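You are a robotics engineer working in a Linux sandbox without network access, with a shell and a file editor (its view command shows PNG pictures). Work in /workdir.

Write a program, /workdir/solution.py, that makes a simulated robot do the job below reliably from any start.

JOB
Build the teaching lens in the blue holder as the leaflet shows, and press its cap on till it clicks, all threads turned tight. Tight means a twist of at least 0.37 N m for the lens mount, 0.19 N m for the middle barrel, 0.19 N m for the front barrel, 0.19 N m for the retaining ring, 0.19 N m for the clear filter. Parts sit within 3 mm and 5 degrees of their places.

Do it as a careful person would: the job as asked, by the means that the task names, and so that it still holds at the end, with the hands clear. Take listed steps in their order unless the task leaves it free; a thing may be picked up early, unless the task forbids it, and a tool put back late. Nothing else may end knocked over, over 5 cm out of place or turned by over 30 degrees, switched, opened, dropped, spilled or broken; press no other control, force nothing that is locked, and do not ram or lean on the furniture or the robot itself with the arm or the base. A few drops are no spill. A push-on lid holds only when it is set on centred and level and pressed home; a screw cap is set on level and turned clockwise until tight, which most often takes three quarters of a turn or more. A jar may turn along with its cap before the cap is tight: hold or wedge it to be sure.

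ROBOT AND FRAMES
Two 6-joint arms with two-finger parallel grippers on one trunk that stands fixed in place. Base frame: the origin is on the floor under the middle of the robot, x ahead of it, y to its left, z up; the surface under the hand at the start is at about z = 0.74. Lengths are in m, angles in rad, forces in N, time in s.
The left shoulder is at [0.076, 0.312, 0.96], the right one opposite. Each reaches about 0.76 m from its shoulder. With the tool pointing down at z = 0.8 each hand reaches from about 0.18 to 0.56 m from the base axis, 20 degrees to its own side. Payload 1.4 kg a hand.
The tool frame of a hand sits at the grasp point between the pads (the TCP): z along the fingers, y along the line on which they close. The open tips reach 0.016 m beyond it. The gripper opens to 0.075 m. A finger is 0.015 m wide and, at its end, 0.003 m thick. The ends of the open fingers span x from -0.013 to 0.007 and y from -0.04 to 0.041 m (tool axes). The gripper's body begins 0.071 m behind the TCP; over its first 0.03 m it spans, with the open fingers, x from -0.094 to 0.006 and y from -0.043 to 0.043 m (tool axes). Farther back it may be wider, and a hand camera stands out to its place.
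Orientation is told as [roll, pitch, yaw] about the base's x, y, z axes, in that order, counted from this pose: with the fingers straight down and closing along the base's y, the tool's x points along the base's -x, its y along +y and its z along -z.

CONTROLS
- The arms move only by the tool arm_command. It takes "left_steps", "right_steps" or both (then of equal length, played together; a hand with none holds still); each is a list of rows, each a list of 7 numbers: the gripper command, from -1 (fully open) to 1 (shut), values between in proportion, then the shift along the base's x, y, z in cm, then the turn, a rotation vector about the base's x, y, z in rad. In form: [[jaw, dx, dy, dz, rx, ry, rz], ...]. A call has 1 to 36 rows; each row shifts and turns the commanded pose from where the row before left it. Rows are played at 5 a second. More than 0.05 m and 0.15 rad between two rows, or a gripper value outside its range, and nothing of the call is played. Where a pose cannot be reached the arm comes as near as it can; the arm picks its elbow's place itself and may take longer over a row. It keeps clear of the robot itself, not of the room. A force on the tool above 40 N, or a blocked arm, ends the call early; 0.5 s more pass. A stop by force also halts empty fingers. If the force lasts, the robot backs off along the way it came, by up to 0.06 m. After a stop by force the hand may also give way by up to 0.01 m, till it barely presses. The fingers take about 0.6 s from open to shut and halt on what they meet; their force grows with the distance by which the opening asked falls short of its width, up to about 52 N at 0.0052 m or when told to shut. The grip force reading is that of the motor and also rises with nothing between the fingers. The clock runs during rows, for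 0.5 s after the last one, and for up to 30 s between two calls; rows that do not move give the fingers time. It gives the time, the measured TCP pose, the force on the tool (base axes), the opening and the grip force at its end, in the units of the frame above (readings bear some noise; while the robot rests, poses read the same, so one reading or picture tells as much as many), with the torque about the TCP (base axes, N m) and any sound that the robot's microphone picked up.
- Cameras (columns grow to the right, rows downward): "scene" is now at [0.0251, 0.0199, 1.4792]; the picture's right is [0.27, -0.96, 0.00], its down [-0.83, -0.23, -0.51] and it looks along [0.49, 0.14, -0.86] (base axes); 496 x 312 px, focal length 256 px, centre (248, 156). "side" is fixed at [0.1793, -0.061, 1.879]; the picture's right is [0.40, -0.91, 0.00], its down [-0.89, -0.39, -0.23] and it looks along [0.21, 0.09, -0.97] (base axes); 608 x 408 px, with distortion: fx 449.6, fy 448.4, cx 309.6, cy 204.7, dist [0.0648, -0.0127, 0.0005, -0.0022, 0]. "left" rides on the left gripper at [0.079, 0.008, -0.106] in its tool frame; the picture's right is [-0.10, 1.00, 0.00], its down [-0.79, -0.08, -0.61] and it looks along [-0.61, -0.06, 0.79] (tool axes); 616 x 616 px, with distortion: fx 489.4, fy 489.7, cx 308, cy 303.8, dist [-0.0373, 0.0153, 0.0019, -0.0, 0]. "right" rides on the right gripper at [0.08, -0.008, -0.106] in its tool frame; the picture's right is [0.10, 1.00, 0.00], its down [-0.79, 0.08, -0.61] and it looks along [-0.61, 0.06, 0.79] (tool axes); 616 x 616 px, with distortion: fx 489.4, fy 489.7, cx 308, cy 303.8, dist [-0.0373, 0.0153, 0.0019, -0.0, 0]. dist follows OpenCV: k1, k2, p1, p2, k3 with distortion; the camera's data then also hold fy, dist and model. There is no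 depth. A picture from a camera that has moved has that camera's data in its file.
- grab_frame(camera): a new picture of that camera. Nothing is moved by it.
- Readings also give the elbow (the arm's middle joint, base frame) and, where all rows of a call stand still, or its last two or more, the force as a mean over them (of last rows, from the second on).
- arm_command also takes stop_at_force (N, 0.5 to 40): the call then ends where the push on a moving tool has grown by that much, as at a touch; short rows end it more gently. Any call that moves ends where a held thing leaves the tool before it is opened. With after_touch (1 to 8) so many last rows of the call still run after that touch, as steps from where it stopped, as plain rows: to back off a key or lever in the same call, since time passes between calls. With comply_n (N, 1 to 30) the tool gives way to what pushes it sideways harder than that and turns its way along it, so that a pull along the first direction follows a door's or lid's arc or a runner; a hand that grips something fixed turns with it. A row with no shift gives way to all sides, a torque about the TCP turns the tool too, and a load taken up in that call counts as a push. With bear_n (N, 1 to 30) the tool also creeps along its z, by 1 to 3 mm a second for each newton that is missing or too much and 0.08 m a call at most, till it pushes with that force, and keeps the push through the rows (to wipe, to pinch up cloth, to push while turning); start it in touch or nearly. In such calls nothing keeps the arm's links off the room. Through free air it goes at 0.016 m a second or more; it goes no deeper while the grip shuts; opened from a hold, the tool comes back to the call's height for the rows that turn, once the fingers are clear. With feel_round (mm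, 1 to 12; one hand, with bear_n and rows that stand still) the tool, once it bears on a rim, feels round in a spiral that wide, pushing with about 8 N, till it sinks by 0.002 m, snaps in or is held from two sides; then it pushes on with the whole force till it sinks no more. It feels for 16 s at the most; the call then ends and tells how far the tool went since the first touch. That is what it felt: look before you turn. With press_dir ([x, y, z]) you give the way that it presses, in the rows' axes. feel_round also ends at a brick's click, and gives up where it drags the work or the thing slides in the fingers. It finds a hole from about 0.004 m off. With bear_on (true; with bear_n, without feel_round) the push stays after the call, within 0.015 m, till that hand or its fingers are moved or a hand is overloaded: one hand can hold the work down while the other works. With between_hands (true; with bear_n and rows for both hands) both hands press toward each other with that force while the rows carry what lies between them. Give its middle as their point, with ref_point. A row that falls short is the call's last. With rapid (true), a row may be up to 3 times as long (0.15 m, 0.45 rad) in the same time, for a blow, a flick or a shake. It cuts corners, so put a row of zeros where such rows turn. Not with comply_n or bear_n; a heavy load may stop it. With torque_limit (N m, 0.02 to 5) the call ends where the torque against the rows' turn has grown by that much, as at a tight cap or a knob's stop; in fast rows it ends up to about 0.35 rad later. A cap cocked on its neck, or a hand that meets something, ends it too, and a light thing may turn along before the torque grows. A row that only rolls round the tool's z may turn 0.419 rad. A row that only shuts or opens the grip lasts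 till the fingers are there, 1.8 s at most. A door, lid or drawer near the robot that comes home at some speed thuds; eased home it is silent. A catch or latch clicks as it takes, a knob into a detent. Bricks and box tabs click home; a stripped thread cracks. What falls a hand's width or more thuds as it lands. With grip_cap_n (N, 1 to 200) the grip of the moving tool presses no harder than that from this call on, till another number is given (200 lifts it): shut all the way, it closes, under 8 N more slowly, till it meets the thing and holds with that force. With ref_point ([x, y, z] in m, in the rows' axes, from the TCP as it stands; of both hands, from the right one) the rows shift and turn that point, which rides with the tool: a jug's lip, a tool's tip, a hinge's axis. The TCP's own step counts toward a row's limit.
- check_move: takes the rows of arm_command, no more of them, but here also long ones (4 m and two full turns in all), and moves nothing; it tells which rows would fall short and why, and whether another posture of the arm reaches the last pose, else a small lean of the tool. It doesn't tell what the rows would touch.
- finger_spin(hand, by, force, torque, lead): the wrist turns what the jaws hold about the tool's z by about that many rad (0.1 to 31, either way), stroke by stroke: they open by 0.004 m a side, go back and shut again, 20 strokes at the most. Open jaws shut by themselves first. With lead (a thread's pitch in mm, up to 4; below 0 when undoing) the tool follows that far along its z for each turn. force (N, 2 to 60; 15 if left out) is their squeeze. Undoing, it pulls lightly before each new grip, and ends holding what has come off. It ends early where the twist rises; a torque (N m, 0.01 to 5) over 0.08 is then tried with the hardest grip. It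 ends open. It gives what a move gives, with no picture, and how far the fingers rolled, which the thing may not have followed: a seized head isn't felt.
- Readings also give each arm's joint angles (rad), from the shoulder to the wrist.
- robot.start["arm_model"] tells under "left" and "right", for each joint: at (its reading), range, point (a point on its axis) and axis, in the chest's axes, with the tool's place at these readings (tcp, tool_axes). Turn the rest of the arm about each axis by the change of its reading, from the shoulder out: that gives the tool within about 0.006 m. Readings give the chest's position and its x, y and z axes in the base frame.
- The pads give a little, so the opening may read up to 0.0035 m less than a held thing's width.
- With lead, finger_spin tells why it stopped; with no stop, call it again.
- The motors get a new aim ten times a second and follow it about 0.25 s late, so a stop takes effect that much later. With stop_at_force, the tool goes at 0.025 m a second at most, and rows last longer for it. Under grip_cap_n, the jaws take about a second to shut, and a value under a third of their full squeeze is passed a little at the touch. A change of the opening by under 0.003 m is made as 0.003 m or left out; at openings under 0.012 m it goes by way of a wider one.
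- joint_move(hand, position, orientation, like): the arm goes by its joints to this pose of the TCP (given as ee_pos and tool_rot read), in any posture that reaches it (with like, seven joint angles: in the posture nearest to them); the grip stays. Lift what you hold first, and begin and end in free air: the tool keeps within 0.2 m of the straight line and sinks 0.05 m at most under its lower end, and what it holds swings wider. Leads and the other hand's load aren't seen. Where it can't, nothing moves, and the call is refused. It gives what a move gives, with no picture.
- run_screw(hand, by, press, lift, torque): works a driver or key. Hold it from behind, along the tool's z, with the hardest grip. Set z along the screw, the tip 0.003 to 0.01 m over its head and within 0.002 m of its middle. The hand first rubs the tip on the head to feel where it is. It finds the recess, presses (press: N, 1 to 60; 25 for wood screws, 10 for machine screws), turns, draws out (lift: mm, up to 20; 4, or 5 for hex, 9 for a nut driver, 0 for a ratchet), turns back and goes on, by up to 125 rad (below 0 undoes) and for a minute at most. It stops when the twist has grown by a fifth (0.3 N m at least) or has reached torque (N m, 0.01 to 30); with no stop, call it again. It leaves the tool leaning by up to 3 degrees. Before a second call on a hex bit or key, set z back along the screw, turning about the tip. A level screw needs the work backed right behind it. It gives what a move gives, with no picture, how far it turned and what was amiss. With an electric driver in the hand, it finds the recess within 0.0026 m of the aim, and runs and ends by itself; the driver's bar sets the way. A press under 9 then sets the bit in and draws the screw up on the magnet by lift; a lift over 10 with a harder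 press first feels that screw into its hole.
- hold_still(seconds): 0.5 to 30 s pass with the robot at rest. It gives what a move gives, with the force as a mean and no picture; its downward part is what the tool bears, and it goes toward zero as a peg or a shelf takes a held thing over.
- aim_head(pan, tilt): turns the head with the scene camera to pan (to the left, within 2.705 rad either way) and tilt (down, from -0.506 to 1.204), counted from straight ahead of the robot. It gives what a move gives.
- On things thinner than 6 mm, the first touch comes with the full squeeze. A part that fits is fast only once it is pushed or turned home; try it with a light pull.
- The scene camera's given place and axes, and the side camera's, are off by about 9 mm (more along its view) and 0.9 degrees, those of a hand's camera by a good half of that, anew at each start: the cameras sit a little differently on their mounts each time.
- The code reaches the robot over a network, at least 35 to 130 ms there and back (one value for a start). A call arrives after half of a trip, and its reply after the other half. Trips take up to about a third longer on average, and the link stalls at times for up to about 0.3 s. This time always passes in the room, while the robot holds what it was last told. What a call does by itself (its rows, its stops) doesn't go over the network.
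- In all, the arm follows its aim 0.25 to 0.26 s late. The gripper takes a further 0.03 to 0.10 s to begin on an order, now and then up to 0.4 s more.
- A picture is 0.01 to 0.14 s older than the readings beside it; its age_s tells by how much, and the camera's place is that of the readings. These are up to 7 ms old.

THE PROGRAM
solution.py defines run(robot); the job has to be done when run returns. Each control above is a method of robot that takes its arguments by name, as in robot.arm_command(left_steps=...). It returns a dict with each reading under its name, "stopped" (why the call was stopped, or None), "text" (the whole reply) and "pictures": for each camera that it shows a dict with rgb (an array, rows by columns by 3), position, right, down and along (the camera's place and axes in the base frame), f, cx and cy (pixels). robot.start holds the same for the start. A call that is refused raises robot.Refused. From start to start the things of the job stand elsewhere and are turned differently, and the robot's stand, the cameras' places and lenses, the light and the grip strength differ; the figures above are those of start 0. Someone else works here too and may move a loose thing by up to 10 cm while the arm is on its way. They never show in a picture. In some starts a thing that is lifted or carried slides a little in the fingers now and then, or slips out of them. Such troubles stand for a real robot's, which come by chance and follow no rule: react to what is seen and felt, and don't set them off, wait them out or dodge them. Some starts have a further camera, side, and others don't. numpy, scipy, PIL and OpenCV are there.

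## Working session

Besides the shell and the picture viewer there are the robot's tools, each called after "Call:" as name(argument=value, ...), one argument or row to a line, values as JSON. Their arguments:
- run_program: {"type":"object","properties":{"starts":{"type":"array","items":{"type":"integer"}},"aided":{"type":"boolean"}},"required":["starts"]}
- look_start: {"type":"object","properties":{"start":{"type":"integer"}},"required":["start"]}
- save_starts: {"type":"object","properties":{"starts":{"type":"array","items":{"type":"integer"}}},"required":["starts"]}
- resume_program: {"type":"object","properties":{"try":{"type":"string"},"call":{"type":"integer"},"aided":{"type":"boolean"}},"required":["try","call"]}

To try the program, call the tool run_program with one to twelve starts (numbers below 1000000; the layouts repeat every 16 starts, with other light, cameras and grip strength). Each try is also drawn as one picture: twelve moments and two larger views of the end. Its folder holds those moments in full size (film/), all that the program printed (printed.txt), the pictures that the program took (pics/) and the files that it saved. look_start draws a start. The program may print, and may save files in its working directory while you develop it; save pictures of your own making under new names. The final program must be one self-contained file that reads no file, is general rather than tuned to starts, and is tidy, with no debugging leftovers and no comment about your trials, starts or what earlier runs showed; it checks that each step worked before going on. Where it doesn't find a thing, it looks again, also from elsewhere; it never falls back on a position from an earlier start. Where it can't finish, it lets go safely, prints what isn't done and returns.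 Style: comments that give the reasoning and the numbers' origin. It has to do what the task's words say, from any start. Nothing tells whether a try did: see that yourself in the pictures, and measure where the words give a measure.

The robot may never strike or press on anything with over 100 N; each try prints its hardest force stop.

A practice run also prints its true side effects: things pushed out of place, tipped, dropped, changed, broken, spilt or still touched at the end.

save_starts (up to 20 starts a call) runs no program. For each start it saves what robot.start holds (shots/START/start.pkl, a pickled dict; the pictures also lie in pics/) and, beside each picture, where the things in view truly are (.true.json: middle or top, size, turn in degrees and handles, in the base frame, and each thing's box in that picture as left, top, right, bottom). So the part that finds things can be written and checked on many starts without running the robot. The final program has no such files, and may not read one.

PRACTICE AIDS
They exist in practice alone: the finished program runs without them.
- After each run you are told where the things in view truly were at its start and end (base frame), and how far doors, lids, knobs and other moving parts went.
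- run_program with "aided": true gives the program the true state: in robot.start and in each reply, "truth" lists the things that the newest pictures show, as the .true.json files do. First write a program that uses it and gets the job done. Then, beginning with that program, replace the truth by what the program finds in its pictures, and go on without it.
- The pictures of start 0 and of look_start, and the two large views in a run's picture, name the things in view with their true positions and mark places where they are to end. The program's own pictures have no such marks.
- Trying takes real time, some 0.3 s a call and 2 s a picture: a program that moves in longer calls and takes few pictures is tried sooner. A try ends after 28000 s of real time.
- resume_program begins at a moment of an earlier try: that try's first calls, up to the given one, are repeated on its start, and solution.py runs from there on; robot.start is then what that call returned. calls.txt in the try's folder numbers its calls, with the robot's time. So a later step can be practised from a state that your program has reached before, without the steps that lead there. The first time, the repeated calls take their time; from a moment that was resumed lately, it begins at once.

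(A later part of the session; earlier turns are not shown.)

View /workdir/runs/054_start237/film.png

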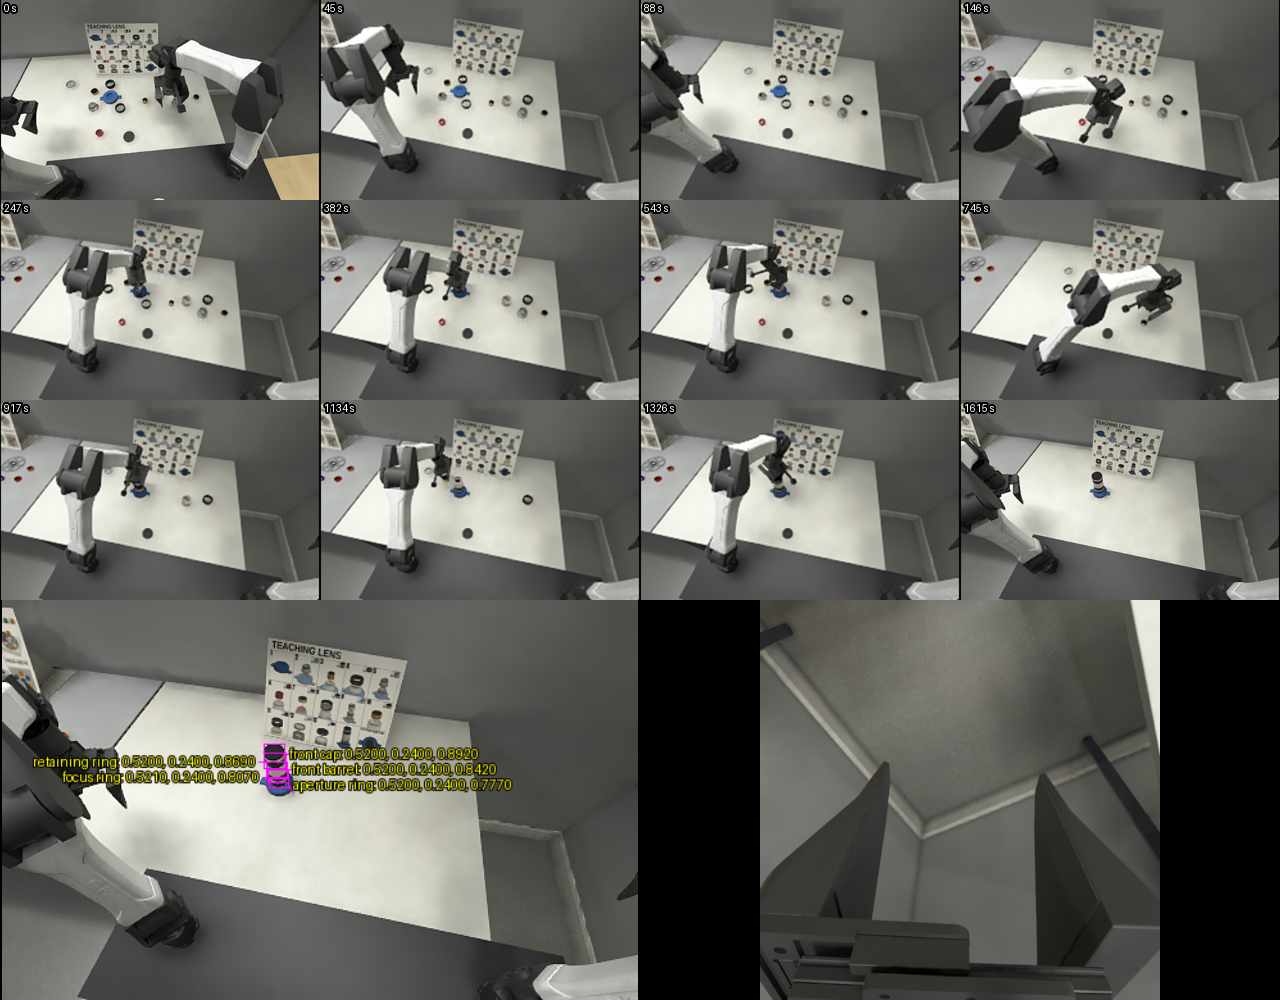

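View /workdir/runs/054_start239/film.png

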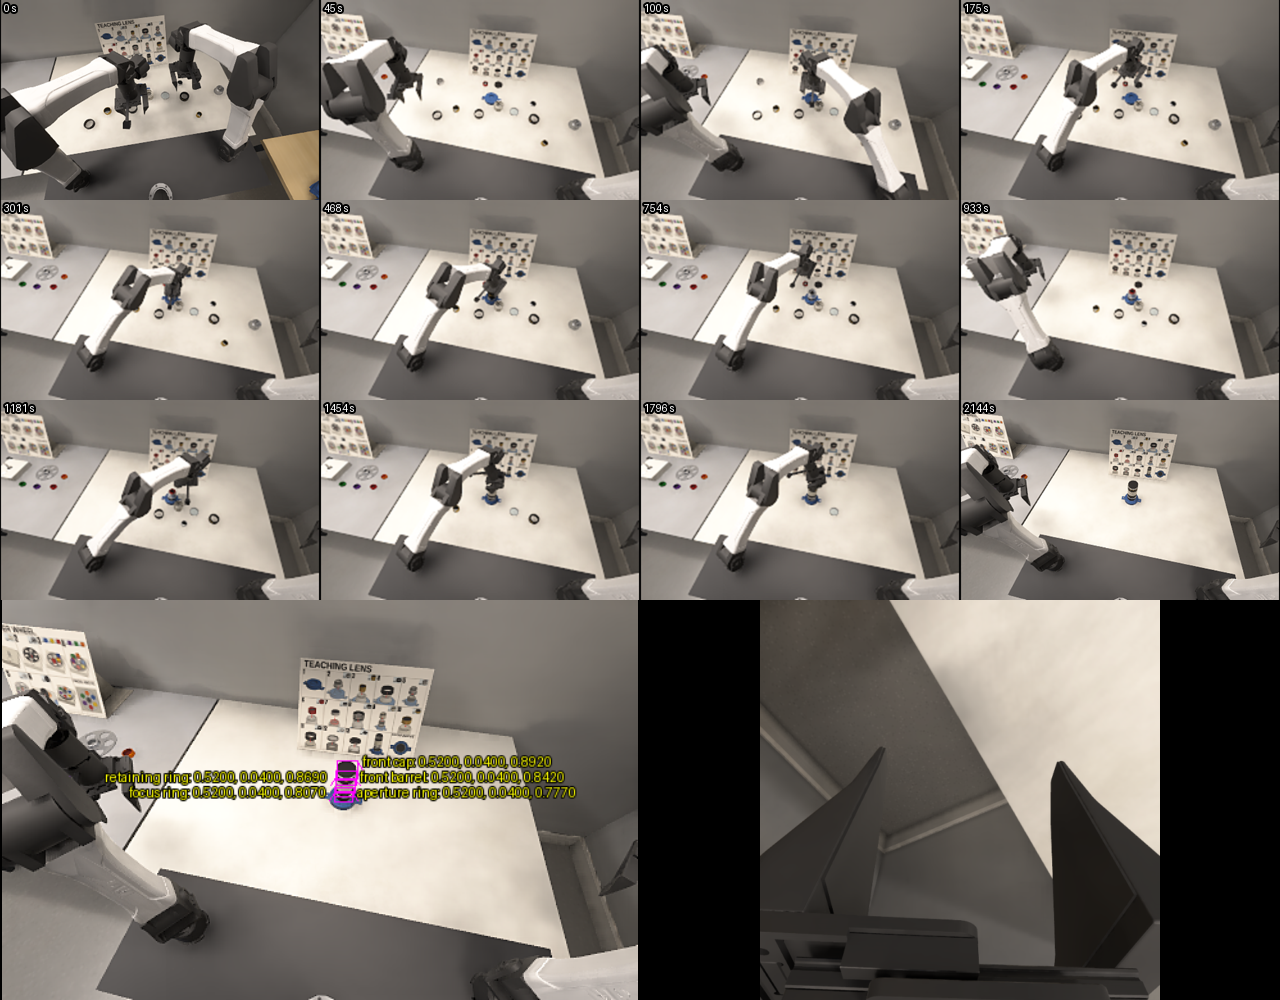

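```bash
cd /workdir && for s in 232 233 234 235 236 237 238 239 240 241; do echo "== $s"; grep -iE "slip|left the|missed|too low|built|not done|isn't|drop|again" runs/054_start$s/printed.txt | head -12; done; sed -n 1112,1126p solution.py
```

```text
== 232
The lens is built and its cap has clicked.
== 233
The lens is built and its cap has clicked.
== 234
Trouble: stopped in row 4 (left hand): the held thing left the tool; the commanded pose is now the measured one
Trouble: stopped in row 4 (left hand): the held thing left the tool; the commanded pose is now the measured one
The lens is built and its cap has clicked.
== 235
Trouble: stopped in row 4 (left hand): the held thing left the tool; the commanded pose is now the measured one
Trouble: stopped in row 1 (left hand): the held thing left the tool; the commanded pose is now the measured one
The lens is built and its cap has clicked.
== 236
The lens is built and its cap has clicked.
== 237
Trouble: stopped in row 4 (left hand): the held thing left the tool; the commanded pose is now the measured one
The lens is built and its cap has clicked.
== 238
The lens is built and its cap has clicked.
== 239
Trouble: stopped in row 23 (right hand): the held thing left the tool; the commanded pose is now the measured one
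The lens is built and its cap has clicked.
== 240
Trouble: the retaining ring is held too low
The lens is built and its cap has clicked.
== 241
The lens is built and its cap has clicked.
        return reply

    def resync(self):
        """A stop, in whatever call, sets the commands of both arms to their measured poses."""
        for hand in self.hands.values():
            hand.command, hand.bias = hand.reading(), np.zeros(6)

    def check_clock(self):
        if self.last["clock"] > PATIENCE:
            raise DeadEnd("the job is taking far too long")

    def hand_for(self, place):
        """The hand that looks at this place. The left one builds, so it takes more than half where it can."""
        return self.hands["left" if place[1] > np.clip(place[0] - 0.6, -0.1, 0) else "right"]
```

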